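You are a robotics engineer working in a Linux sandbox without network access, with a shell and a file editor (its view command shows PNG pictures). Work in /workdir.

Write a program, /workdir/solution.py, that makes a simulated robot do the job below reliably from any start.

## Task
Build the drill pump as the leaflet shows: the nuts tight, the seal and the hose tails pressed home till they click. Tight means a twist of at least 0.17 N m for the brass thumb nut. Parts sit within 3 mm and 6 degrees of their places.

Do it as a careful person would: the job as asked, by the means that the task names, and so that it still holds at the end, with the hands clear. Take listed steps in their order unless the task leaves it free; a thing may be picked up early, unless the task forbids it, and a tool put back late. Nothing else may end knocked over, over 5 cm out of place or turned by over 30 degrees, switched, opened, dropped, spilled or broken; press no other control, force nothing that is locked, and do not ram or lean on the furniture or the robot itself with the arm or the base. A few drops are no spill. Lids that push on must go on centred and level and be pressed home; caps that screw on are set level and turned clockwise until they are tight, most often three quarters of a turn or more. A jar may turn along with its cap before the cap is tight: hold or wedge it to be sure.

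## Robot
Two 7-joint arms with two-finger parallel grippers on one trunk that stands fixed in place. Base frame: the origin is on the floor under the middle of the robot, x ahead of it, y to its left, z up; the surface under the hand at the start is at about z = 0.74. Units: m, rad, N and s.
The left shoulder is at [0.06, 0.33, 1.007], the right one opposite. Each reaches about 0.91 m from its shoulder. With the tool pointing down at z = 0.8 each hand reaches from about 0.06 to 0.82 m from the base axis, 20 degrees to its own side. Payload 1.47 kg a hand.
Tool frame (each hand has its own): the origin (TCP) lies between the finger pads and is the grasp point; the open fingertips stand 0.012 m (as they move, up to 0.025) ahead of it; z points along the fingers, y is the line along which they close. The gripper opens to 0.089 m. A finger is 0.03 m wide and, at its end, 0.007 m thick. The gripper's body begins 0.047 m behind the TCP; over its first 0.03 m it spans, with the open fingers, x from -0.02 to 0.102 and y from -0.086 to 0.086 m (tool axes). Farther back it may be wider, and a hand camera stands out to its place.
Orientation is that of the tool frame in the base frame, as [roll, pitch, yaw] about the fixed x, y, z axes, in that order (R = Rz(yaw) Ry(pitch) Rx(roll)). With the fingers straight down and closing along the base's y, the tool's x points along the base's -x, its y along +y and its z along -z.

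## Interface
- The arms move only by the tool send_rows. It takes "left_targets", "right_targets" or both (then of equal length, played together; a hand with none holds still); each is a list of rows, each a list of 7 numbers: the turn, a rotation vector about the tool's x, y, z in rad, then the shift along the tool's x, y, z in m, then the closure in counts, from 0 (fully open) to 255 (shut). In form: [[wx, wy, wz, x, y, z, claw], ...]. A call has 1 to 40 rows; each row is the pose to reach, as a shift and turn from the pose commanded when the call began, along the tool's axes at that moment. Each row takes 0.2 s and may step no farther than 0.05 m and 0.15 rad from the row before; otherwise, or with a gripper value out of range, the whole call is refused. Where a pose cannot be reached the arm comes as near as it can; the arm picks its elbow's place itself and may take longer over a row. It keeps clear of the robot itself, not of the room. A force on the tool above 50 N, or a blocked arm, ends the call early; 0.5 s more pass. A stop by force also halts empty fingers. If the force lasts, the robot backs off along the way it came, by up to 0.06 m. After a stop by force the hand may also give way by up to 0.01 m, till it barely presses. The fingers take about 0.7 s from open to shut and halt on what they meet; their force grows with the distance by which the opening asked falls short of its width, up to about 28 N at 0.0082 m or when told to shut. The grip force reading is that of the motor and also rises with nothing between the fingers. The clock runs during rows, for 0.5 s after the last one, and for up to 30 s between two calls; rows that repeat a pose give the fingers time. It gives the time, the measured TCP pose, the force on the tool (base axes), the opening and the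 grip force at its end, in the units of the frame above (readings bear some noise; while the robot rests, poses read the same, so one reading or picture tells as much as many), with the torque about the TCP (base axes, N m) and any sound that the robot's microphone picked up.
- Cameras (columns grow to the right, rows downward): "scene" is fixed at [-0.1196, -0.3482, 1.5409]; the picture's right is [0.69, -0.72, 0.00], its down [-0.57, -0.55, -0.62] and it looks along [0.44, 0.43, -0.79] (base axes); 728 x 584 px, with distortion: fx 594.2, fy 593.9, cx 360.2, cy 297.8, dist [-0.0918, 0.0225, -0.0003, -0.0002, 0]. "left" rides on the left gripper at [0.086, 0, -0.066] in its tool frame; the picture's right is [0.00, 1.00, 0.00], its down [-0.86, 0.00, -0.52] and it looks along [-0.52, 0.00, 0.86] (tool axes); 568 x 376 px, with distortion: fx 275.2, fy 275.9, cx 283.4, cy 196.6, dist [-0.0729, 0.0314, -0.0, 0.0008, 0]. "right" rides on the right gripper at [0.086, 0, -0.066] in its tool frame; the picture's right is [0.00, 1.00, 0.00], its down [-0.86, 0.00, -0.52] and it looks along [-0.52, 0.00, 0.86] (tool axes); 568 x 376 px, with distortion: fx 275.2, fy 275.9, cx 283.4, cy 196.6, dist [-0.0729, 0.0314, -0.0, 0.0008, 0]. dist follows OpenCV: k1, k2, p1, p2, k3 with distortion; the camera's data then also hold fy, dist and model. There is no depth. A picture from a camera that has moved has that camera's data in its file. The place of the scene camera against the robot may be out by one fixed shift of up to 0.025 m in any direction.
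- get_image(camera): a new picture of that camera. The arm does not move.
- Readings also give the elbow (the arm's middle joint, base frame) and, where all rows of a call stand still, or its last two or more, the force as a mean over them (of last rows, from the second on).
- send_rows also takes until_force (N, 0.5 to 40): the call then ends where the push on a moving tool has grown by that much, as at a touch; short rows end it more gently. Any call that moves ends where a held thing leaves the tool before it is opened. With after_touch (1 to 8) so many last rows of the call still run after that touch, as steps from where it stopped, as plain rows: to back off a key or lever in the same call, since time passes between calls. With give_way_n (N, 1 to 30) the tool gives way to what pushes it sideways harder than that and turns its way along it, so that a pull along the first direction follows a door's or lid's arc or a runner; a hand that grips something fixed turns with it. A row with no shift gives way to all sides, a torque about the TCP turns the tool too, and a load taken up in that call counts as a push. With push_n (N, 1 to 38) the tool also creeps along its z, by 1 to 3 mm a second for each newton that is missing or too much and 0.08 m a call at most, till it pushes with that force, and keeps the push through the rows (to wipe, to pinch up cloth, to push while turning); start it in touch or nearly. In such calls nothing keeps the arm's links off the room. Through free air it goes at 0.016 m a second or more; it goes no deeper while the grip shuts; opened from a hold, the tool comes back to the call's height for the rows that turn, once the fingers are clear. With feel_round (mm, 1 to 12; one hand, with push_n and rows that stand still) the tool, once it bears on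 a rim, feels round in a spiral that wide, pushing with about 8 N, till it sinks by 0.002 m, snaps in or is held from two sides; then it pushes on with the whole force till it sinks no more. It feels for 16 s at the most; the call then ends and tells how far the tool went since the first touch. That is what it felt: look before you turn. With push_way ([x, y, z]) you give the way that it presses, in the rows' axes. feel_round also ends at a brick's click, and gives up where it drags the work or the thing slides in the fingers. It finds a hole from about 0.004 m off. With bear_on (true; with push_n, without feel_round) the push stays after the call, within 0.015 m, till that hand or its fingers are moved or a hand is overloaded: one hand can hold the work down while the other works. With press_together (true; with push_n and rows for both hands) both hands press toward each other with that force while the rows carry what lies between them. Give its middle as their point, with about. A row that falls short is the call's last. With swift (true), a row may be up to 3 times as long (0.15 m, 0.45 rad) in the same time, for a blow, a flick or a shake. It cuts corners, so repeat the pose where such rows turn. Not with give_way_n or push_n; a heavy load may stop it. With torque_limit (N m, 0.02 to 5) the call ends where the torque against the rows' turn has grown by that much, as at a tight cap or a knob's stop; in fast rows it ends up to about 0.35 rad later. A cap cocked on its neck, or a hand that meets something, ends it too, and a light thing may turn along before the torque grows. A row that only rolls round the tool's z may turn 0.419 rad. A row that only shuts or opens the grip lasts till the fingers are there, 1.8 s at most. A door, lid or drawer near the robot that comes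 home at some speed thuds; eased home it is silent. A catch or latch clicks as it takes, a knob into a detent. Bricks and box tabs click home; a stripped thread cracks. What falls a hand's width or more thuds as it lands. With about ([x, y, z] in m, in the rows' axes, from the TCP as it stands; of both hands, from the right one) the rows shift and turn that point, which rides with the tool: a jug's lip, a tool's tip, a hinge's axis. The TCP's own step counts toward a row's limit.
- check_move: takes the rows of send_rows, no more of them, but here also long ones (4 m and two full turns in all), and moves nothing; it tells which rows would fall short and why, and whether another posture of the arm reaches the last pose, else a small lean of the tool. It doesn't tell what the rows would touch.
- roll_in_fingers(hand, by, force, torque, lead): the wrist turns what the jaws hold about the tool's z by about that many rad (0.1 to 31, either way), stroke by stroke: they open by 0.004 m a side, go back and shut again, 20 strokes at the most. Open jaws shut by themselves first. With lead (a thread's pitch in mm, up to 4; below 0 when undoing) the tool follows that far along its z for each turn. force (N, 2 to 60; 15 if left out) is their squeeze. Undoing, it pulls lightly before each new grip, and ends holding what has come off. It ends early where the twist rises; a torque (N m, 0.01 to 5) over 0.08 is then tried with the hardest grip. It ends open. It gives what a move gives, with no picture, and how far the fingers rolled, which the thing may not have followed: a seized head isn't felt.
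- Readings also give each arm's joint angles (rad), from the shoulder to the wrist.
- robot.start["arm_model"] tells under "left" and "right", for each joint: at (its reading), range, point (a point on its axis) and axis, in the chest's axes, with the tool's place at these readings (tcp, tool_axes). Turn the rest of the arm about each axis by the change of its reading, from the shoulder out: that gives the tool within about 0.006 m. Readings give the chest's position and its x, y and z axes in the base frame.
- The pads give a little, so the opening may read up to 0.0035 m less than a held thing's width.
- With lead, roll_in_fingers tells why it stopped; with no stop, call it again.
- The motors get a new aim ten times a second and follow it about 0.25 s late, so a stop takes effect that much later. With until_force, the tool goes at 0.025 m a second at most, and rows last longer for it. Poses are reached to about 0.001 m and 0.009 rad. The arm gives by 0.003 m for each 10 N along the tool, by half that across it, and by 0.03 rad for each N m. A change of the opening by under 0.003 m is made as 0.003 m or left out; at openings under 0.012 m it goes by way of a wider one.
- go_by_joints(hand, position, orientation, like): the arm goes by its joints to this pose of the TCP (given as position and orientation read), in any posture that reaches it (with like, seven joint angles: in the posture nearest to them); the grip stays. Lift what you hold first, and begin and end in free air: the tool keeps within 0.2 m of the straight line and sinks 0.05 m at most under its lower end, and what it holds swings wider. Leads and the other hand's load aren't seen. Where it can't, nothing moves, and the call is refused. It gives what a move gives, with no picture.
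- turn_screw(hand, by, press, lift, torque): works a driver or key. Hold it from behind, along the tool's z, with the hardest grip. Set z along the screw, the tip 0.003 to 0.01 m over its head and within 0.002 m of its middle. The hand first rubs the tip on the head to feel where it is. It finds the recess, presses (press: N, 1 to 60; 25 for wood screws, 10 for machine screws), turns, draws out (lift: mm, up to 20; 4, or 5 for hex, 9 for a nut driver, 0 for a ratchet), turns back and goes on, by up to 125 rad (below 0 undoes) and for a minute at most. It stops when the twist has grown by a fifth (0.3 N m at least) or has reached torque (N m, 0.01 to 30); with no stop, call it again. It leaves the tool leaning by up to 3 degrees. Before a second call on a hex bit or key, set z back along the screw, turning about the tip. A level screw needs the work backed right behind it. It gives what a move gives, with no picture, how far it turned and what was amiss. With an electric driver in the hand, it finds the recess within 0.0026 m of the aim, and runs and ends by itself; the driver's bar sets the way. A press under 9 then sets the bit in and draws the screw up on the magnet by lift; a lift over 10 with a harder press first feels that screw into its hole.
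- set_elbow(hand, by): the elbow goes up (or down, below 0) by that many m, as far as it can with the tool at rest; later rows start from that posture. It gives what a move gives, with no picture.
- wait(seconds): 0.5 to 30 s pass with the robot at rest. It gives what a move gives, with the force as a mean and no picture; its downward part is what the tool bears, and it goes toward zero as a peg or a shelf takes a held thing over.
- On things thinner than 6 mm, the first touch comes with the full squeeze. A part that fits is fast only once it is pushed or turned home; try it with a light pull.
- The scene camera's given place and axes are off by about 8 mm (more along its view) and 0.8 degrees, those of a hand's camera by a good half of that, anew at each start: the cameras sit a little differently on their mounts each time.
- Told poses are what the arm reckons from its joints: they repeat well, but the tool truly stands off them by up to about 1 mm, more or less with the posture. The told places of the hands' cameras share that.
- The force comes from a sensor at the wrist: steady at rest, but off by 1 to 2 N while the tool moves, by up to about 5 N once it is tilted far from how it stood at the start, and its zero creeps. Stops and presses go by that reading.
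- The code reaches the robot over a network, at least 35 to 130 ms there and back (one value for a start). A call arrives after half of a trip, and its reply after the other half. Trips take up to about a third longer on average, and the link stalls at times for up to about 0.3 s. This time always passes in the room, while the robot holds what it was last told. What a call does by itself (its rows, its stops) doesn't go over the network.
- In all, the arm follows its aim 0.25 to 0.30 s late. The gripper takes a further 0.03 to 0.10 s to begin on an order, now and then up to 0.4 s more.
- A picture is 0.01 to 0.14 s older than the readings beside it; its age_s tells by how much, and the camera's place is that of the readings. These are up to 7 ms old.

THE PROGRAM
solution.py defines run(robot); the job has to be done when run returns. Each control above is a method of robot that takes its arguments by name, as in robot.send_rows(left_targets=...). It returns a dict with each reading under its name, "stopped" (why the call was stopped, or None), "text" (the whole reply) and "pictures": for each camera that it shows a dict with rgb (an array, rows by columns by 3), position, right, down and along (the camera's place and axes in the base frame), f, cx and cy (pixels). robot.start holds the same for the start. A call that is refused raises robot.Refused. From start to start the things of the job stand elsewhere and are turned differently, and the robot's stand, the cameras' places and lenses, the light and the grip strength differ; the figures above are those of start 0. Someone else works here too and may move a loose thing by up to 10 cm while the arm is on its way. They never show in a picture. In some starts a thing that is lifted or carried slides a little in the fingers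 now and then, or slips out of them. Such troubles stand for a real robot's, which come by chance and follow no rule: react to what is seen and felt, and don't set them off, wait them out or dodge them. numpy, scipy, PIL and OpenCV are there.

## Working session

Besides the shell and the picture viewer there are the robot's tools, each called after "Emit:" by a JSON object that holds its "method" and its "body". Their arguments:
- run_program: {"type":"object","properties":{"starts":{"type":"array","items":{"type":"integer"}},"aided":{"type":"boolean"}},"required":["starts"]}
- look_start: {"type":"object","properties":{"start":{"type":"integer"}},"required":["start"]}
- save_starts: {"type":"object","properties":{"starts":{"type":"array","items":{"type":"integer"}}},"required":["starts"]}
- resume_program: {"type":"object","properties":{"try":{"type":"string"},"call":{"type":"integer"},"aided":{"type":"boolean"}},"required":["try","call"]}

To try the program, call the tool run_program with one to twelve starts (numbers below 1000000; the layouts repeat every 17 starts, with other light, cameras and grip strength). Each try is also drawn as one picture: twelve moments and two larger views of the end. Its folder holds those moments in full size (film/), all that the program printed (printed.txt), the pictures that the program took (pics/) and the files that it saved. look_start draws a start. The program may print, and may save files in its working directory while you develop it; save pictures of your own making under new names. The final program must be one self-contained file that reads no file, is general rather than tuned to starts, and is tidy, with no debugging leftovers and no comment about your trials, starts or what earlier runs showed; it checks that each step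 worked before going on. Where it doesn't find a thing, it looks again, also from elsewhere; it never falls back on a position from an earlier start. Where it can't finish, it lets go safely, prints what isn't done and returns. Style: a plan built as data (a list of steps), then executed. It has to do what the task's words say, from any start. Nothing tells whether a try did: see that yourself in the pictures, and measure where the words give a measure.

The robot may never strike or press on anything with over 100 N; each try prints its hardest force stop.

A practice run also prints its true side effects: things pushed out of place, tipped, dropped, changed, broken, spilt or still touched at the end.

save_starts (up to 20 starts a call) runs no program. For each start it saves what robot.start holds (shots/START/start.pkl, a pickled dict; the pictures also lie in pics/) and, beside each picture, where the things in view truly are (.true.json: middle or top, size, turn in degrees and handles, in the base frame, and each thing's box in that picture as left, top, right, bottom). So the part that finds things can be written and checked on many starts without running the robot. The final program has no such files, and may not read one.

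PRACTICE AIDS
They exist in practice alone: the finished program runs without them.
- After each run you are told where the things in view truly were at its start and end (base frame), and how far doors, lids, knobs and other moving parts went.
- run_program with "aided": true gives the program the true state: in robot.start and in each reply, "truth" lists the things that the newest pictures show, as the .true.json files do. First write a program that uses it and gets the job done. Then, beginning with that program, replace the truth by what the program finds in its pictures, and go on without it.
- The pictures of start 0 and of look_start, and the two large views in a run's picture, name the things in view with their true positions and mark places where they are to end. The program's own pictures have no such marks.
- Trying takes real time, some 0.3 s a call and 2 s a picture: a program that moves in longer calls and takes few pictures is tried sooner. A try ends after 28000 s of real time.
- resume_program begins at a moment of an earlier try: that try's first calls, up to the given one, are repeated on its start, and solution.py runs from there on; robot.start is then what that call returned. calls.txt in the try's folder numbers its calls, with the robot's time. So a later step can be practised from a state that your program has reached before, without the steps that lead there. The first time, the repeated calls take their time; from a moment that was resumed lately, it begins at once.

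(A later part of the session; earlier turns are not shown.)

```bash
cd /workdir; ls; wc -l src/*; cat build.sh; cat src/00_head.py src/10_shapes.py src/20_vision.py
```

```text
base0.py
build.sh
cal0.pkl
d2.py
dev
dump.py
kin0.py
m_body.py
m_parts.py
m_rect.py
m_small.py
meas.py
mont.py
ph0.py
pics
runs
shots
sol_027.py
solution.py
src
src_027
start0
t.py
tA.py
tB.py
tC.py
tD.py
tE.py
tF.py
tG.py
tH.py
unp.py
v
   89 src/00_head.py
  221 src/10_shapes.py
  257 src/20_vision.py
  165 src/30_arm.py
   94 src/40_parts.py
  278 src/50_scene.py
  181 src/60_planner.py
  400 src/70_job.py
 1685 total
#!/bin/sh
# build.sh [SKIP list]: with an argument, the logging build
cd /workdir
if [ $# -eq 0 ]; then cat src/*.py > solution.py; else (cat src/*.py dev/log.py; echo "SKIP = $1") > solution.py; fi
python -c "import ast;ast.parse(open('solution.py').read())" && wc -l solution.py
"""Builds the drill pump: rotor, vanes, gasket, cover, nuts, seal, hose tails.

Lengths are in mm, poses are 4 x 4 matrices in the base frame.  Things are found
by fitting the outlines of their models to the pictures of the hand cameras.
"""
from collections import namedtuple
from contextlib import suppress
from functools import cached_property, lru_cache
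from itertools import islice, product
from operator import attrgetter

import cv2
import numpy as np
from numpy.linalg import inv, norm
from scipy import ndimage
from scipy.spatial.transform import Rotation

X, Y, Z = np.eye(3)


class Trouble(Exception):
    """Something did not work, but may at another try."""


class NoWay(Trouble):
    """An arm cannot get to a pose."""


# ---------------------------------------------------------------- poses

def frame(rotation=np.eye(3), position=(0, 0, 0)):
    pose = np.eye(4)
    pose[:3, :3], pose[:3, 3] = rotation, position
    return pose


def shift(x=0.0, y=0.0, z=0.0):
    return frame(position=(x, y, z))


def rotation_by(vector):
    return Rotation.from_rotvec(vector).as_matrix()


def rotation_vector(matrix):
    return Rotation.from_matrix(matrix[..., :3, :3]).as_rotvec()


def turn(axis, degrees):
    return frame(rotation_by(axis * np.radians(degrees)))


def about(point, motion):
    """A motion about the origin, made about a point instead."""
    return shift(*point) @ motion @ shift(*-np.array(point))


def squared_up(matrix):
    """The rotation nearest to a matrix of rounded readings."""
    return Rotation.from_matrix(np.array(matrix)).as_matrix()


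def placed(pose, points):
    """Points of a pose's own frame in the outer frame; takes a stack of poses too."""
    return points @ np.swapaxes(pose[..., :3, :3], -1, -2) + pose[..., None, :3, 3]


def unit(vectors):
    return vectors / (norm(vectors, axis=-1, keepdims=True) + 1e-12)


def polar(radius, degrees):
    return radius * np.cos(np.radians(degrees)), radius * np.sin(np.radians(degrees))


def angle_between(a, b):
    return np.degrees(np.arccos(np.clip(np.sum(a * b, axis=-1), -1, 1)))


def swing(a, b):
    """The shortest rotation vector that takes direction a to direction b."""
    return unit(np.cross(a, b)) * np.radians(angle_between(a, b))


def pointing(yaw, lean=0.0):
    """The tool pointing down, its camera towards the robot at yaw 0 and lowered by a lean above 0."""
    return turn(Z, yaw) @ turn(Y, 180 - lean)


# ---------------------------------------------------------------- shapes

Solid = namedtuple("Solid", "centre half is_round bore bore_at bevel")


def post(radius, z0, z1, at=(0, 0), bore=0.0, bore_at=None, bevel=0.0):
    return Solid((*at, (z0 + z1) / 2), (radius, radius, (z1 - z0) / 2), True, bore, bore_at or at, bevel)


def block(x0, x1, y0, y1, z0, z1, bore=0.0, bore_at=None, bevel=0.0):
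    """A box; its bevel rounds the upright corners."""
    centre = ((x0 + x1) / 2, (y0 + y1) / 2, (z0 + z1) / 2)
    return Solid(centre, (abs(x1 - x0) / 2, abs(y1 - y0) / 2, abs(z1 - z0) / 2), False, bore,
                 bore_at or centre[:2], bevel)


def ring(radius, z, at=(0, 0)):
    """Points of a level circle, each followed by its direction."""
    count = int(max(12, min(2.5 * radius, 30 + radius)))
    c, s = polar(1.0, (np.arange(count) + 0.5) * 360 / count)
    return np.stack([at[0] + radius * c, at[1] + radius * s, z + 0 * c, -s, c, 0 * c], 1)


def stretch(a, b, trim=0.0):
    """Points of a straight edge, each followed by its direction."""
    a, way = np.array(a, float), np.subtract(b, a)
    length = norm(way) - 2 * trim
    count = int(max(1, min(length / 2.5, 15 + length / 15)))
    along = trim + length * (np.arange(count) + 0.5) / count
    return np.hstack([a + along[:, None] * unit(way), np.tile(unit(way), (count, 1))])


def solid_edges(solid):
    (x, y, z), (a, b, c) = solid.centre, solid.half
    corners = [(x - a, y - b), (x + a, y - b), (x + a, y + b), (x - a, y + b)]
    edges = []
    for level in (z - c, z + c):
        if solid.is_round:
            edges.append(ring(a - solid.bevel, level, (x, y)))
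        else:
            edges += [stretch((*p, level), (*q, level), solid.bevel)
                      for p, q in zip(corners, corners[1:] + corners[:1])]
        if solid.bore:
            edges.append(ring(solid.bore, level, solid.bore_at))
    if not solid.is_round and not solid.bevel and c > 4:
        edges += [stretch((*p, z - c), (*p, z + c)) for p in corners]
    edges = np.vstack(edges)
    return edges[norm(edges[:, :2] - solid.bore_at, axis=1) > solid.bore - 0.1]


def solid_corners(solid):
    """Points whose hull is the solid."""
    if solid.is_round:
        outline = np.transpose(polar(1.0, np.arange(0, 360, 15)))
    else:
        outline = list(product((-1, 1), repeat=2))
    return np.array([(*p, z) for p in outline for z in (-1, 1)]) * solid.half + solid.centre


def solid_core(solid):
    """Points well inside the solid's material."""
    if solid.is_round:
        return ring((solid.half[0] + solid.bore) / 2, solid.centre[2], solid.centre[:2])[::2, :3]
    return np.array(list(product((-0.6, 0, 0.6), repeat=3))) * solid.half + solid.centre


def skin(solids, spacing):
    """Points all over the solids' faces."""
    points = []
    for solid in solids:
        grid = np.array(list(product(*[np.linspace(-1, 1, 2 + int(2 * half / spacing)) for half in solid.half])))
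        grid = grid[abs(grid).max(1) == 1]
        if solid.is_round:
            grid[:, :2] /= np.maximum(1, norm(grid[:, :2], axis=1, keepdims=True))
        points.append(grid * solid.half + solid.centre)
    return np.vstack(points)


def slab_span(start, way, half):
    """Where rays enter and leave the space between two faces."""
    way = np.where(abs(way) < 1e-9, 1e-9, way)
    return -start / way - half / abs(way), -start / way + half / abs(way)


def circle_span(start, way, radius):
    """Where rays enter and leave an upright cylinder; a miss leaves before it enters."""
    speed = np.sum(way ** 2, -1) + 1e-12
    middle = -np.sum(start * way, -1) / speed
    square = middle ** 2 - (np.sum(start ** 2, -1) - radius ** 2) / speed
    half = np.sign(square) * np.sqrt(abs(square))
    return middle - half, middle + half


class Shape:
    """Cylinders and boxes along z, with the edges that a picture of them shows."""

    def __init__(self, solids, marks=()):
        self.solids = solids
        self.centre, self.half, self.is_round, self.bore, self.bore_at, _ = map(np.array, zip(*solids))
        self.hulls = [solid_corners(solid) for solid in solids]
        self.corners = np.vstack(self.hulls)
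        self.middle = (self.corners.min(0) + self.corners.max(0)) / 2
        self.radius = norm(self.corners - self.middle, axis=1).max()
        self.core = np.vstack([solid_core(solid) for solid in solids])
        edges = [solid_edges(solid) for solid in solids]
        self.edges = np.vstack([own[~np.delete(self.holds(own[:, :3], 0.3), k, 1).any(1)]
                                for k, own in enumerate(edges)] + list(marks))

    def holds(self, points, margin):
        """For each point and each solid: whether the point lies within the margin of it."""
        local = points[..., None, :] - self.centre
        inside = (abs(local) < self.half + margin).all(-1)
        inside &= ~self.is_round | (norm(local[..., :2], axis=-1) < self.half[:, 0] + margin)
        return inside & (norm(points[..., None, :2] - self.bore_at, axis=-1) > self.bore - max(margin, 1e-6))

    def outline(self, eye):
        """The edges, and the flanks of the cylinders as seen from the eye."""
        flanks = []
        for (x, y, z), (radius, _, height) in zip(self.centre[self.is_round], self.half[self.is_round]):
            distance = np.hypot(eye[0] - x, eye[1] - y)
            if height > 2 and distance > 1.3 * radius:
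                bearing = np.degrees(np.arctan2(eye[1] - y, eye[0] - x))
                for side in (-1, 1):
                    dx, dy = polar(radius, bearing + side * np.degrees(np.arccos(radius / distance)))
                    flanks.append(stretch((x + dx, y + dy, z - height), (x + dx, y + dy, z + height), 0.7))
        return np.vstack([self.edges] + flanks)

    def hides(self, eye, points, margin):
        """Whether the shape, grown by the margin, stands between the eye and each point."""
        start, way = eye - self.centre, (points - eye)[:, None]
        enter, leave = slab_span(start, way, self.half + margin)
        first, last = circle_span(start[:, :2], way[..., :2], self.half[:, 0] + margin)
        enter = np.maximum(enter.max(-1), np.where(self.is_round, first, 0).clip(0))
        leave = np.minimum(leave.min(-1), np.where(self.is_round, last, 1).clip(None, 1))
        first, last = circle_span(eye[:2] - self.bore_at, way[..., :2], self.bore - margin)
        return ((enter < leave) & ~((self.bore > 0) & (first <= enter) & (leave <= last))).any(1)


STUDS = [polar(46, bearing) for bearing in (0, 120, 240)]
ROTOR_SEAT = shift(z=7)
PORTS = [(0, 76), (0, -76)]
RACK = [shift(-100, y) for y in (115, 160, 205, 250)]        # the slots of the vanes' rack, on the board
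TABLE, RAILS = -12.0, 10.0          # the tops of the table and of the gasket's rails, from the board's
THREAD = 6.0                        # how far a nut is screwed down

BODY = Shape([block(-58, 60, -95, 95, 0, 5.3, bevel=11), post(43, 5.3, 14, bore=5.2),
              post(43, 14, 40, bore=32, bore_at=(-3, 0))]
             + [post(11, 5.3, 40, at) for at in STUDS] + [post(3, 40, 64, at, bevel=1) for at in STUDS]
             + [post(15, 5.3, 40, at, bore=7.15) for at in PORTS]
             + [block(-15, 15, y / 2, y, 5.3, 40, bore=7.15, bore_at=(0, y), bevel=0.1) for _, y in PORTS],
             [ring(3.4, 5.3, at) for at in product((-44, 46), (-80, 80))])
BOARD = Shape([block(-165, 165, -290, 290, TABLE, 0, bevel=8), block(-41, 11, 124, 176, 0, 12, bore=5.2, bevel=3),
               block(-120, -80, 95, 270, 0, 9, bevel=3)]
              + [block(-48, -12, y - 18, y + 18, 0, 14, bore=7.75, bevel=3) for y in (-150, -230)]
              + [block(30, 140, y - 4, y + 4, 0, RAILS, bevel=1) for y in (-185, -225)])
ROTOR = Shape([post(5, 0, 7, bevel=1), post(28, 7, 33), post(5, 33, 79, bevel=1.3)],
              [stretch(*placed(turn(Z, bearing), np.array([(10, y, 33), (27, y, 33)])))
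               for bearing in (0, 90, 180, 270) for y in (-3.3, 3.3)])
VANE = Shape([block(-8.7, 8.7, -2.5, 2.5, 0, 23.7)])
GASKET = Shape([post(43, 0, 3, bore=35)] + [post(11, 0, 3, at, bore=3.5) for at in STUDS])
COVER = Shape([post(43, 0, 7, bore=5.85), post(13.5, 7, 22, bore=5.85)]
              + [post(11, 0, 7, at, bore=3.5) for at in STUDS])
NUT = Shape([post(7, 0, 7, bore=3.3, bevel=0.3), post(11.8, 7, 18, bore=3.3, bevel=0.3)])
SEAL = Shape([post(17.2, 0, 7, bore=13.5), post(17.2, 7, 13, bore=6.1)])
TAIL = Shape([post(7, 0, 12, bore=4, bevel=0.7), post(12.3, 12, 25, bore=4, bevel=0.5),
              post(6.8, 25, 50, bore=4, bevel=1.2)])

# The room beyond the board's ends and back that is left to the tub, the shirts and the leaning leaflets.
SURROUNDINGS = Shape([block(-92, 280, 323, 600, TABLE, 74), block(-70, 280, 350, 600, TABLE, 135),
                      block(-175, 280, -600, -318, TABLE, 60)]
                     + [block(275 + 0.36 * z, 700, -600, 600, TABLE, z + 50) for z in range(0, 250, 50)])
SHOULDER = Shape([post(100, -400, 400)])

HAND = [block(-22, 22, -52, 52, -77, -47), block(-37, 37, -52, 52, -150, -77), block(-55, -37, -30, 30, -118, -80),
        block(66, 108, -21, 21, -100, -58), block(37, 87, -15, 15, -125, -85), post(45, -210, -150)]
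WIDEST = 88.9
CAMERA = np.array([86.4, 0, -66.4])         # a hand's camera and its line of sight, in the tool's frame
SIGHT = np.array([-0.5173, 0, 0.8558])


def fingertips(opening):
    """How far the fingertips stand ahead of the TCP."""
    return np.sqrt(55 ** 2 - (opening / 2 - 9) ** 2) - 30.04


@lru_cache(maxsize=None)
def fingers(opening):
    tip, face = fingertips(opening), opening / 2
    links = [(15, 0, 7, 0, 39), (13, 0, 13, 10, 52), (7, 8, 30, 45, 68), (7, 25, 50, 60, 85)]
    return Shape([block(-x, x, side * (face + y0), side * (face + y1), tip - z1, tip - z0)
                  for x, y0, y1, z0, z1 in links for side in (-1, 1)])


@lru_cache(maxsize=None)
def gripper_points(narrow, wide):
    """Close-set points on the fingers' ends and wide-set ones on the rest, between two openings."""
    both = fingers(narrow).solids, fingers(wide).solids
    return (skin([solid for solids in both for solid in solids[:4]], 5.5),
            skin([solid for solids in both for solid in solids[4:]] + HAND, 13))


class Thing:
    """A shape at a pose."""

    def __init__(self, shape, pose):
        self.shape, self.pose = shape, pose

    @property
    def middle(self):
        return placed(self.pose, self.shape.middle[None])[0]

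    def hides(self, eye, points, margin):
        local = placed(inv(self.pose), np.vstack([eye, points]))
        rays, towards = unit(local[1:] - local[0]), self.shape.middle - local[0]
        near = norm(np.cross(rays, towards), axis=1) < self.shape.radius + margin
        hidden = np.zeros(len(points), bool)
        if near.any():
            hidden[near] = self.shape.hides(local[0], local[1:][near], margin)
        return hidden


# ---------------------------------------------------------------- pictures

class View:
    """A picture of a hand's camera, taken at rest."""

    def __init__(self, picture, arm):
        self.arm, self.picture = arm, picture
        axes = squared_up([picture["right"], picture["down"], picture["along"]]).T
        self.told = frame(axes, 1000 * np.array(picture["position"]))
        self.image = cv2.GaussianBlur(picture["rgb"].astype(np.float32), (0, 0), 0.6)
        self.fingers = Thing(fingers(round(arm.width)), arm.pose)
        self.mount = np.eye(4)          # what the arm was off by in this posture
        self.clear = self.beside([self.fingers])

    @property
    def pose(self):
        return self.told @ self.arm.mount @ self.mount

    def lens(self, local):
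        """Pixels of points given in the camera's frame."""
        picture = self.picture
        k1, k2, p1, p2, k3 = picture["dist"]
        x, y = np.clip(local[:, :2] / np.maximum(local[:, 2:], 1), -1.5, 1.5).T
        r = x * x + y * y
        gain = 1 + r * (k1 + r * (k2 + r * k3))
        return np.stack([picture["f"] * (x * gain + 2 * p1 * x * y + p2 * (r + 2 * x * x)) + picture["cx"],
                         picture["fy"] * (y * gain + p1 * (r + 2 * y * y) + 2 * p2 * x * y) + picture["cy"]], 1)

    def pixels(self, points):
        return self.lens(placed(inv(self.pose), points))

    def at(self, image, pixels):
        """An image's values at the pixels; those outside it read its border."""
        return image[np.clip(np.rint(pixels[..., 1]).astype(int), 0, image.shape[0] - 1),
                     np.clip(np.rint(pixels[..., 0]).astype(int), 0, image.shape[1] - 1)]

    def beside(self, things):
        """An image that is true away from the things and from the picture's border."""
        mask = np.zeros(self.image.shape[:2], np.uint8)
        mask[2:-2, 2:-2] = 1
        for thing in things:
            for hull in thing.shape.hulls:
                cv2.fillConvexPoly(mask, cv2.convexHull(self.pixels(placed(thing.pose, hull)).astype(np.int32)), 0)
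        return cv2.erode(mask, np.ones((7, 7), np.uint8)) > 0

    def shows(self, points, others=()):
        """Whether each point is in the picture, with neither the fingers nor other things in front of it."""
        shown = self.at(self.clear, self.pixels(points))
        for thing in others:
            shown[shown] = ~thing.hides(self.pose[:3, 3], points[shown], -0.4)
        return shown

    def coloured(self, colour):
        """An image of how well each pixel has a colour (0 to 1)."""
        return colour(*np.moveaxis(self.image * self.arm.white_balance.astype(np.float32) + 4, 2, 0))

    def share(self, colour, points):
        """How well the picture has a colour at the points."""
        return self.at(self.coloured(colour), self.pixels(points)).mean()

    @cached_property
    def grain(self):
        """An image of complex numbers: the edges' strength (up to 1) at twice the angle of their normal."""
        slope = cv2.Sobel(self.image, -1, 1, 0) / 8 + 1j * cv2.Sobel(self.image, -1, 0, 1) / 8
        return ndimage.gaussian_filter(np.sum(slope ** 2, 2) / (np.sum(abs(slope) ** 2, 2) + 60), 1.0)

    def outline(self, thing, others):
        """A thing's edge points that should show here: in its frame, as pixels, and the edges' normals."""
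        eye = (inv(thing.pose) @ self.pose)[:3, 3]
        edges = thing.shape.outline(eye)
        edges = edges[~thing.shape.hides(eye, edges[:, :3], -0.3)]
        edges = edges[self.shows(placed(thing.pose, edges[:, :3]), others)]
        pixels = self.pixels(placed(thing.pose, edges[:, :3]))
        along = unit(self.pixels(placed(thing.pose, edges[:, :3] + 0.1 * edges[:, 3:])) - pixels)
        return edges[:, :3], pixels, along[:, ::-1] * (-1, 1)

    def nearest_edges(self, pixels, normals, reach):
        """How far along each normal the likeliest edge lies, and how clear it is (0 to 1)."""
        if not len(pixels):
            return np.zeros(0), np.zeros(0)
        steps = np.arange(-reach - 1, reach + 1.01, 0.5)
        spots = pixels[:, None] + steps[:, None] * normals[:, None]
        aside = (normals[:, ::-1] * (-1, 1))[:, None]
        profile = sum(cv2.remap(self.image, (spots + k * aside).astype(np.float32), None, cv2.INTER_CUBIC)
                      for k in (-1, 0, 1)) / 3
        slope, steps = norm(profile[:, 2:] - profile[:, :-2], axis=2), steps[2:-2]
        before, here, after = slope[:, :-2], slope[:, 1:-1], slope[:, 2:]
        peaks = here * ((here >= before) & (here >= after))
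        best = np.arange(len(pixels)), np.argmax(np.sqrt(peaks) * np.exp(-0.5 * (steps / reach) ** 2), 1)
        bend = np.minimum(before[best] - 2 * here[best] + after[best], -1e-6)
        offsets = steps[best[1]] + 0.25 * np.clip((before[best] - after[best]) / bend, -2, 2)
        return offsets, np.clip(peaks[best] / 6 - 0.5, 0, 1)


def moved_by(thing, step, axes):
    """The thing's pose after a shift and a turn about its middle, both given along the axes."""
    middle = thing.middle
    return frame(rotation_by(axes @ step[3:]), middle + axes @ step[:3]) @ shift(*-middle) @ thing.pose


def slack(level=20.0, upward=20.0, tilt=30.0, spin=30.0):
    """How far a fit may doubt a pose: shifts in mm and turns in degrees."""
    return np.r_[level, level, upward, np.radians([tilt, tilt, spin])]


def fit(things, views, others, reaches, doubt, axes=np.eye(3), cameras=(), camera_doubt=slack(6, 6, 1, 1)):
    """Moves the things, and the mounts of some arms or views, until the outlines lie on the pictures' edges."""
    doubt = np.r_[np.tile(doubt, len(things)), np.tile(camera_doubt, len(cameras))]
    total = np.zeros(len(doubt))
    for reach in reaches:
        slopes, offsets, clarity = [], [], []
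        for (k, thing), view in product(enumerate(things), views):
            points, pixels, normals = view.outline(thing, [t for t in others if t is not thing])
            found = view.nearest_edges(pixels, normals, reach)
            points = placed(thing.pose, points)
            local = placed(inv(view.pose), points)
            by_local = np.stack([np.sum((view.lens(local + 0.1 * axis) - pixels) * normals, 1) / 0.1
                                 for axis in np.eye(3)], 1)
            by_base = by_local @ view.pose[:3, :3].T
            rows = np.zeros((len(points), len(total) // 6, 6))
            rows[:, k] = np.hstack([by_base @ axes, np.cross(points - thing.middle, by_base) @ axes])
            for place, camera in enumerate(cameras, len(things)):
                if camera in (view, view.arm):
                    rows[:, place] = -np.hstack([by_local, np.cross(local, by_local)])
            slopes.append(rows.reshape(len(points), len(total)))
            offsets.append(found[0])
            clarity.append(found[1])
        slopes, offsets, clarity = map(np.concatenate, (slopes, offsets, clarity))
        step = np.zeros(len(total))
        for scale in np.array([4, 2, 1, 1, 1]) * max(0.3, reach / 6):
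            weighted = slopes.T * clarity / (1 + ((offsets - slopes @ step) / scale) ** 2)
            step = np.linalg.solve(weighted @ slopes + np.diag(doubt ** -2), weighted @ offsets - total / doubt ** 2)
        total += step
        for thing, own in zip(things, step.reshape(-1, 6)):
            thing.pose = moved_by(thing, own, axes)
        for camera, own in zip(cameras, step.reshape(-1, 6)[len(things):]):
            camera.mount = camera.mount @ frame(rotation_by(own[3:]), own[:3])


def agreement(thing, views, others):
    """The share of a thing's outline that the pictures bear out; lines that run one way only count for half."""
    ways = np.array(polar(1.0, np.arange(0, 180, 22.5)))
    borne = count = 0
    for view in views:
        _, pixels, normals = view.outline(thing, [t for t in others if t is not thing])
        offsets, clarity = view.nearest_edges(pixels, normals, 1.5)
        weights = (normals @ ways) ** 4
        shares = clarity / (1 + (offsets / 0.8) ** 4) @ weights / (weights.sum(0) + 0.5)
        borne, count = borne + len(pixels) * (shares.mean() + shares.min()) / 2, count + len(pixels)
    return borne / (count + 10)


def ramp(value, low, high):
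    return np.clip((value - low) / (high - low), 0, 1)


def blue(r, g, b):
    return ramp(b / r, 1.02, 1.25)


def green(r, g, b):
    return ramp(g / np.maximum(r, b), 1.1, 1.3)


def red(r, g, b):
    return ramp(r / g, 1.5, 1.9) * ramp(b / g, 0.55, 0.75)


def brass(r, g, b):
    return np.maximum(ramp(b / g, 0.62, 0.42), ramp(g, 190, 230) * ramp(b / g, 0.95, 0.85)) * ramp(r / g, 0.8, 0.9)


def dark(r, g, b):
    return np.maximum(ramp(b / r, 0.75, 0.9) * ramp(g, 125, 85), ramp(g, 55, 35)) * ramp(b / r, 1.5, 1.3)


def grey(r, g, b):
    return ramp(b / r, 0.65, 0.85)


def pale(r, g, b):
    return ramp(b / r, 0.85, 0.97) * ramp(b / r, 1.3, 1.15) * ramp(g, 120, 190)


BOARD_COLOUR = np.array([135.0, 105.0, 85.0])


def attitudes(tilts, spins=(0,)):
    """Ways for a thing to lie: every tilt towards all sides, with every spin about its own axis."""
    found = []
    for tilt in tilts:
        bearings = np.linspace(0, 360, 1 + int(22 * np.sin(np.radians(tilt))), endpoint=False)
        found += [turn(Z, bearing) @ turn(Y, tilt) @ turn(Z, spin) for bearing in bearings for spin in spins]
    return found


def likely_places(kind, views, alike, grid):
    """The points of a grid (heights, rows, columns) that show the kind's colour, those in a patch of its size first."""
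    points = grid.reshape(-1, 3)
    votes, count = 0, 0.5
    for view in views:
        shown = view.shows(points)
        votes = votes + shown * view.at(view.coloured(kind.colour) * view.beside(alike), view.pixels(points))
        count = count + shown
    share = (votes / count).reshape(grid.shape[:3])
    cells = kind.shape.radius / norm(grid[0, 0, 1] - grid[0, 0, 0])
    inner, outer = (ndimage.gaussian_filter(share, (0, size, size), mode="nearest").ravel()
                    for size in (cells / 2.5, cells))
    patch = np.where(inner > 0.05, inner - 1.3 * outer, -1)
    while patch.max() > -1:
        place = points[patch.argmax()]
        patch[norm(points[:, :2] - place[:2], axis=1) < 1.1 * kind.shape.radius] = -1
        yield place


def resting(shape, attitude):
    """The pose of a shape that lies so on the plane z = 0, its middle over the origin."""
    corners, middle = placed(attitude, shape.corners), placed(attitude, shape.middle[None])[0]
    return shift(-middle[0], -middle[1], -corners[:, 2].min()) @ attitude


def lattice(span, step, heights=(0,)):
    steps = np.arange(-span, span + step / 2, step)
    return np.array(list(product(steps, steps, heights)))


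def search(kind, views, others, poses, moves, doubt, axes=np.eye(3)):
    """Tries each pose with each move and fits the likeliest few; gives the best pose and its merit (0 to 1)."""
    middle = Thing(kind.shape, poses[0]).middle
    core = kind.shape.core[::1 + len(kind.shape.core) // 30]
    cues = [(view, cv2.blur(view.coloured(kind.colour), (3, 3)),
             view.pixels(middle + moves)[:, None] - view.pixels(middle[None])) for view in views]
    guesses = []
    for pose in poses:
        score = np.zeros(len(moves))
        for view, colour, slides in cues:
            _, pixels, normals = view.outline(Thing(kind.shape, pose), [])
            every = slice(None, None, 1 + len(pixels) // 120)
            wanted = (normals[every, 0] - 1j * normals[every, 1]) ** 2
            score += (view.at(view.grain, pixels[every] + slides) @ wanted).real / (len(wanted) + 10)
            score += 0.4 * view.at(colour, view.pixels(placed(pose, core)) + slides).mean(1)
        guesses.append((score.max(), shift(*moves[score.argmax()]) @ pose))
    best, merit = None, -1.0
    for rank, (_, pose) in enumerate(sorted(guesses, key=lambda guess: -guess[0])[:20]):
        if rank > 3 and not 0.3 < merit < 0.62:         # clearly there, or clearly not
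            break
        thing = Thing(kind.shape, pose)
        fit([thing], views, others, (4, 3, 2, 1.5), doubt, axes)
        points = placed(thing.pose, core)
        hue = np.concatenate([view.at(colour, view.pixels(points[view.shows(points, others)]))
                              for view, colour, _ in cues])
        own = agreement(thing, views, others) * min(1, 0.4 + hue.sum() / (len(hue) + 1))
        if own > merit:
            best, merit = thing.pose, own
    return best, merit
```

```bash
cd /workdir; cat src/30_arm.py src/40_parts.py
```

```text
# ---------------------------------------------------------------- arms

class Chain:
    """The joint model of one arm.  Its third joint is kept at zero, with the elbow up."""

    FREE = [0, 1, 3, 4, 5]

    def __init__(self, start, hand):
        model, chest = start["arm_model"][hand], np.array(start["chest position"])
        self.rest, self.limits = np.array(model["at"]), np.array(model["range"])
        self.points = 1000 * (np.array(model["point"]) + chest)
        self.axes = unit(np.array(model["axis"]))
        self.tool = frame(squared_up(model["tool_axes"]).T, 1000 * (np.array(model["tcp"]) + chest))
        self.shoulder = self.points[0]

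    def forward(self, angles):
        """Tool poses, and the joints' places and axes, for a stack of postures."""
        rotation, offset = np.eye(3), np.zeros((len(angles), 3))
        points, axes = [], []
        for point, axis, change in zip(self.points, self.axes, (angles - self.rest).T):
            points.append(rotation @ point + offset)
            rotation = rotation @ rotation_by(change[:, None] * axis)
            axes.append(rotation @ axis)
            offset = points[-1] - rotation @ point
        moved = np.tile(np.eye(4), (len(angles), 1, 1))
        moved[:, :3, :3], moved[:, :3, 3] = rotation, offset
        return moved @ self.tool, np.stack(points, 1), np.stack(axes, 1)

    def solve(self, poses):
        """Postures for a stack of tool poses, and their room to the joint limits (below 0: out of reach)."""
        angles = np.tile([0, 0, 0, 2.0, 0, 1.15, 0], (len(poses), 1))
        wrist = poses[:, :3, 3] - 150 * poses[:, :3, 2] - self.shoulder
        angles[:, 0] = self.axes[0, 2] * np.arctan2(wrist[:, 1], wrist[:, 0])
        for _ in range(16):
            tool, points, axes = self.forward(angles)
            error = np.hstack([poses[:, :3, 3] - tool[:, :3, 3], 300 * (poses[:, :3, 2] - tool[:, :3, 2])])
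            slopes = np.concatenate([np.cross(axes, tool[:, None, :3, 3] - points),
                                     300 * np.cross(axes, tool[:, None, :3, 2])], 2)[:, self.FREE]
            step = np.linalg.solve(slopes @ slopes.transpose(0, 2, 1) + 50 * np.eye(5),
                                   slopes @ error[..., None])[..., 0]
            angles[:, self.FREE] += step / np.maximum(1, 2 * abs(step).max(1, keepdims=True))
        angles[:, 6] = np.sum(axes[:, 6] * rotation_vector(poses @ inv(tool)), 1)
        room = np.minimum(angles - self.limits[:, 0], self.limits[:, 1] - angles).min(1)
        return angles, np.where(norm(error, axis=1) < 2, room, -1)


class Arm:
    """One arm with its gripper and camera.  Its rows start from the pose last read."""

    ROW_SHIFT, ROW_TURN = 35.0, 0.13

    def __init__(self, robot, hand):
        self.robot, self.hand = robot, hand
        self.side = 1 if hand == "left" else -1
        self.chain = Chain(robot.start, hand)
        self.mount = np.eye(4)          # the camera's true pose in its told frame
        self.white_balance = np.ones(3)
        self.clicks = 0
        self.read(robot.start)
        self.opening = WIDEST

    def read(self, reply):
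        self.reply = reply
        self.pose = frame(Rotation.from_euler("xyz", reply[self.hand + "_orientation"]).as_matrix(),
                          1000 * np.array(reply[self.hand + "_position"]))
        self.width = 1000 * reply[self.hand + "_gripper_width"]
        self.clicks += any(word in str(reply.get("heard")) for word in ("snap", "click"))

    def call(self, control, **arguments):
        try:
            self.read(control(**arguments))
        except self.robot.Refused as refusal:
            raise Trouble(f"the {self.hand} arm was refused: {refusal}") from refusal

    def look(self):
        return View(self.robot.get_image(camera=self.hand)["pictures"][self.hand], self)

    def rows(self, *waypoints, stride=ROW_SHIFT):
        """Poses, a row apart, along the straight ways from the first waypoint to the last."""
        rows = []
        for start, end in zip(waypoints, waypoints[1:]):
            way, spin = end[:3, 3] - start[:3, 3], rotation_vector(inv(start) @ end)
            count = int(max(norm(way) / stride, norm(spin) / self.ROW_TURN)) + 1
            rows += [frame(start[:3, :3] @ rotation_by(spin * share), start[:3, 3] + way * share)
                     for share in np.arange(1, count + 1) / count]
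        return rows

    def targets(self, poses):
        steps = inv(self.pose) @ np.array(poses)
        turns = rotation_vector(steps)
        for before, after in zip(turns, turns[1:]):
            if norm(after - before) > np.pi:        # on past half a turn
                after -= 2 * np.pi * unit(after)
        claw = int(np.clip(round((WIDEST - self.opening) / 0.3486), 0, 255))
        return {self.hand + "_targets": [row + [claw] for row in np.hstack([turns, steps[:, :3, 3] / 1000]).tolist()]}

    def reaches(self, poses):
        """Whether the robot expects to get through the poses."""
        some = [poses[k] for k in np.unique(np.linspace(0, len(poses) - 1, 40).round().astype(int))]
        try:
            return "every row" in self.robot.check_move(**self.targets(some))["text"]
        except self.robot.Refused:
            return True

    def follow(self, poses, **options):
        """Plays the poses as rows; tells whether it got to the last one."""
        while poses:
            turned = norm(rotation_vector(inv(self.pose) @ np.array(poses[:40])), axis=1)
            count = np.argmax(np.r_[turned, np.pi] > 2.8)
            part, poses = poses[:count], poses[count:]
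            self.call(self.robot.send_rows, **self.targets(part), **options)
            if self.reply["stopped"] or norm(self.pose[:3, 3] - part[-1][:3, 3]) > 12:
                return False
        return True

    def travel(self, rows):
        """Goes through free air and comes to rest."""
        if not self.follow(rows + rows[-1:] * 2):
            raise Trouble(f"the {self.hand} arm did not get through: {self.reply['stopped'] or 'out of reach'}")

    def go(self, pose):
        """Goes a short way, to within half a millimetre."""
        for _ in range(3):
            error = inv(pose) @ self.pose
            if norm(error[:3, 3]) > 0.4 or norm(rotation_vector(error)) > 0.006:
                self.travel(self.rows(self.pose, pose))

    def go_over(self, pose):
        self.go(shift(z=self.pose[2, 3] - pose[2, 3]) @ pose)

    def rise(self, height):
        """Goes straight up to a height, also after a call that ends early."""
        goal = shift(z=height - self.pose[2, 3]) @ self.pose
        for _ in range(2):
            if self.pose[2, 3] < height - 5:
                self.follow(self.rows(self.pose, goal, goal, stride=15))

    def feel(self, pose, force, stride=5.0):
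        """Goes slowly straight to a pose; tells whether it got there without meeting the force."""
        return self.follow(self.rows(self.pose, pose, stride=stride), until_force=force)

    def bear_down(self, **options):
        """Pushes straight down with 8 N for a moment."""
        self.follow([self.pose] * 4, push_n=8, push_way=(-Z @ self.pose[:3, :3]).tolist(), **options)

    def set_opening(self, opening):
        if opening != self.opening:
            self.opening = opening
            self.follow([self.pose])

    def roll(self, torque):
        """Screws down what is between the fingers; tells whether the twist rose to the torque."""
        self.call(self.robot.roll_in_fingers, hand=self.hand, by=31, force=15, torque=torque, lead=1)
        self.opening = self.width
        return "rose to the torque" in self.reply["text"]

    def swing_to(self, pose):
        """Goes by its joints, from high up to a pose high up."""
        angles, _ = self.chain.solve(pose[None])
        self.call(self.robot.go_by_joints, hand=self.hand, position=(pose[:3, 3] / 1000).tolist(),
                  orientation=Rotation.from_matrix(pose[:3, :3]).as_euler("xyz").tolist(), like=angles[0].tolist())
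        if self.reply["stopped"] or norm(self.pose[:3, 3] - pose[:3, 3]) > 12:
            raise Trouble(f"the {self.hand} arm did not get through: {self.reply['stopped']}")


# ---------------------------------------------------------------- parts

ROUND = 24                          # the number of spins that are tried with a round part
LEANS = range(-135, 136, 15)
SIDES = (0, -6, 6, -11, 11)


class Hold:
    """Grips on one place of a part: a line along its z, from low to high, that lies between the pads.

    On a thin part the fingertips go deeper by up to a dip, until they touch what it lies on.
    """

    def __init__(self, width, low, high, point, yaws=(0,), leans=LEANS, sides=SIDES, dip=0.0, price=0.0,
                 axes=np.eye(4)):
        self.width, self.opening, self.dip = width, width + 8, dip
        self.line = placed(axes, np.linspace((*point[:2], low), (*point[:2], high), 21))
        self.ways = [(axes @ shift(*point) @ pointing(yaw, lean) @ shift(-side, 0, depth - fingertips(width)),
                      price + 0.5 * (lean / 45) ** 2 + abs(side) / 15)
                     for yaw, lean, side, depth in product(yaws, leans, sides, (0, 3, 6, 10))]

    def grips(self, shape, alikes):
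        """Tool poses in the part's frame (ways, turns that leave the part alike), and each way's cost."""
        tip, length = fingertips(self.width), norm(self.line[-1] - self.line[0])
        ends, _ = gripper_points(self.width + 4, self.opening)
        poses, costs = [], []
        for pose, cost in self.ways:
            x, _, z = placed(inv(pose), self.line).T
            contact = length * np.mean((abs(x) < 15) & (z < tip + 0.01) & (z > tip - 35))
            if contact > min(5.0, 0.4 * length) and not shape.holds(placed(pose, ends), 0.8).any():
                poses.append(alikes @ pose)
                costs.append(cost + 1.5 * min(length, 20) / contact)
        return np.array(poses), np.array(costs)


class Kind:
    """A kind of part: how it looks and may lie, how it is gripped, and how it goes into its seat.

    It is alike after 1 / folds of a turn.  Entry is its height over the seat when it meets the
    last rim on its way down, and release the height from which it is left to sink.
    """

    def __init__(self, name, count, shape, colour, folds, lies, holds=(), entry=0.0, release=1.0, rests=(),
                 is_reversible=False):
        self.name, self.count, self.shape, self.colour, self.folds = name, count, shape, colour, folds
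        self.entry, self.release = entry, release
        self.lies = [resting(shape, attitude) for attitude in lies]
        self.rests = [np.eye(4)] + [resting(shape, turn(Z, yaw) @ attitude)
                                    for attitude in rests for yaw in range(-135, 136, 45)]
        ends = [np.eye(4)] + [about(shape.middle, turn(X, 180))] * is_reversible
        self.alikes = np.array([turn(Z, 360 * k / folds) @ end for end in ends for k in range(folds)])
        self.grips = {hold: hold.grips(shape, self.alikes) for hold in holds}

    def nearest_alike(self, pose, other):
        """The pose, turned as near to another as the symmetry allows."""
        if self.folds == ROUND:
            return pose @ turn(Z, np.degrees(rotation_vector(inv(pose) @ other)[2]))
        return min(pose @ self.alikes, key=lambda alike: norm(alike[:3, :3] - other[:3, :3]))


class Part(Thing):
    def __init__(self, kind, pose):
        super().__init__(kind.shape, pose)
        self.kind, self.merit = kind, 0.0


BODY_KIND = Kind("pump body", 1, BODY, blue, 1, attitudes([0], range(0, 360, 6)))
ROTOR_KIND = Kind("rotor", 1, ROTOR, brass, 4, attitudes([0, 18, 38], [0, 30, 60]) + attitudes([90]),
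                  [Hold(10.0, 35, 78, (0, 0, 55), range(0, 90, 15), range(-60, 61, 15), [0]),
                   Hold(56.0, 7, 33, (0, 0, 20), [45], sides=[0], price=5)], entry=7)
VANE_KIND = Kind("vane", 4, VANE, dark, 2,
                 [turn(Z, yaw) @ side for yaw in range(0, 180, 15) for side in (np.eye(4), turn(X, 90), turn(Y, 90))],
                 [Hold(5.0, 0, 24, (0, 0, 20), sides=[-3]),
                  Hold(5.0, 0, 24, (5, 0, 12), leans=range(-135, -44, 15), sides=[-14, 0, 14], price=3),
                  Hold(17.5, 0, 24, (0, 2.5, 18.7), [90, 270], sides=[-11, 0, 11], dip=6),
                  Hold(23.5, -9, 9, (0, 2.5, 0), [270], range(-15, 121, 15), [-14, -7, 0, 7, 14], dip=6,
                       axes=shift(z=12) @ turn(Y, 90))],
                 entry=24, release=12, rests=[turn(X, 90), turn(Y, 90)], is_reversible=True)
GASKET_KIND = Kind("gasket", 1, GASKET, red, 3,
                   attitudes([0], range(0, 120, 8)) + attitudes([12], range(0, 120, 20)),
                   [Hold(10.6, 0, 3, (-37.3, 0, 1.5), [90, 270], [0], [0], dip=5)], entry=24, release=5)
COVER_KIND = Kind("cover", 1, COVER, pale, 3,
                  attitudes([0], range(0, 120, 8)) + attitudes([13], range(0, 120, 20)),
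                  [Hold(27.0, 7, 22, (0, 0, 15), range(0, 120, 15), range(-30, 31, 15), [0])], entry=21)
NUT_KIND = Kind("thumb nut", 3, NUT, brass, ROUND, attitudes([0, 33, 90, 180]),
                [Hold(24.0, 7, 18, (0, 0, 12.5))], entry=8, rests=[turn(Y, 90)])
SEAL_KIND = Kind("seal", 1, SEAL, dark, ROUND, attitudes([0, 33, 90, 180]),
                 [Hold(34.0, 0, 13, (0, 0, 8))], entry=7, rests=[turn(Y, 90)])
TAIL_KIND = Kind("hose tail", 2, TAIL, green, ROUND, attitudes([0, 90, 103]),
                 [Hold(13.4, 25, 50, (0, 0, 39)), Hold(24.6, 12, 25, (0, 0, 18.5), price=5)],
                 entry=10, rests=[turn(Y, 90)])
KINDS = [ROTOR_KIND, COVER_KIND, GASKET_KIND, SEAL_KIND, TAIL_KIND, NUT_KIND, VANE_KIND]
```

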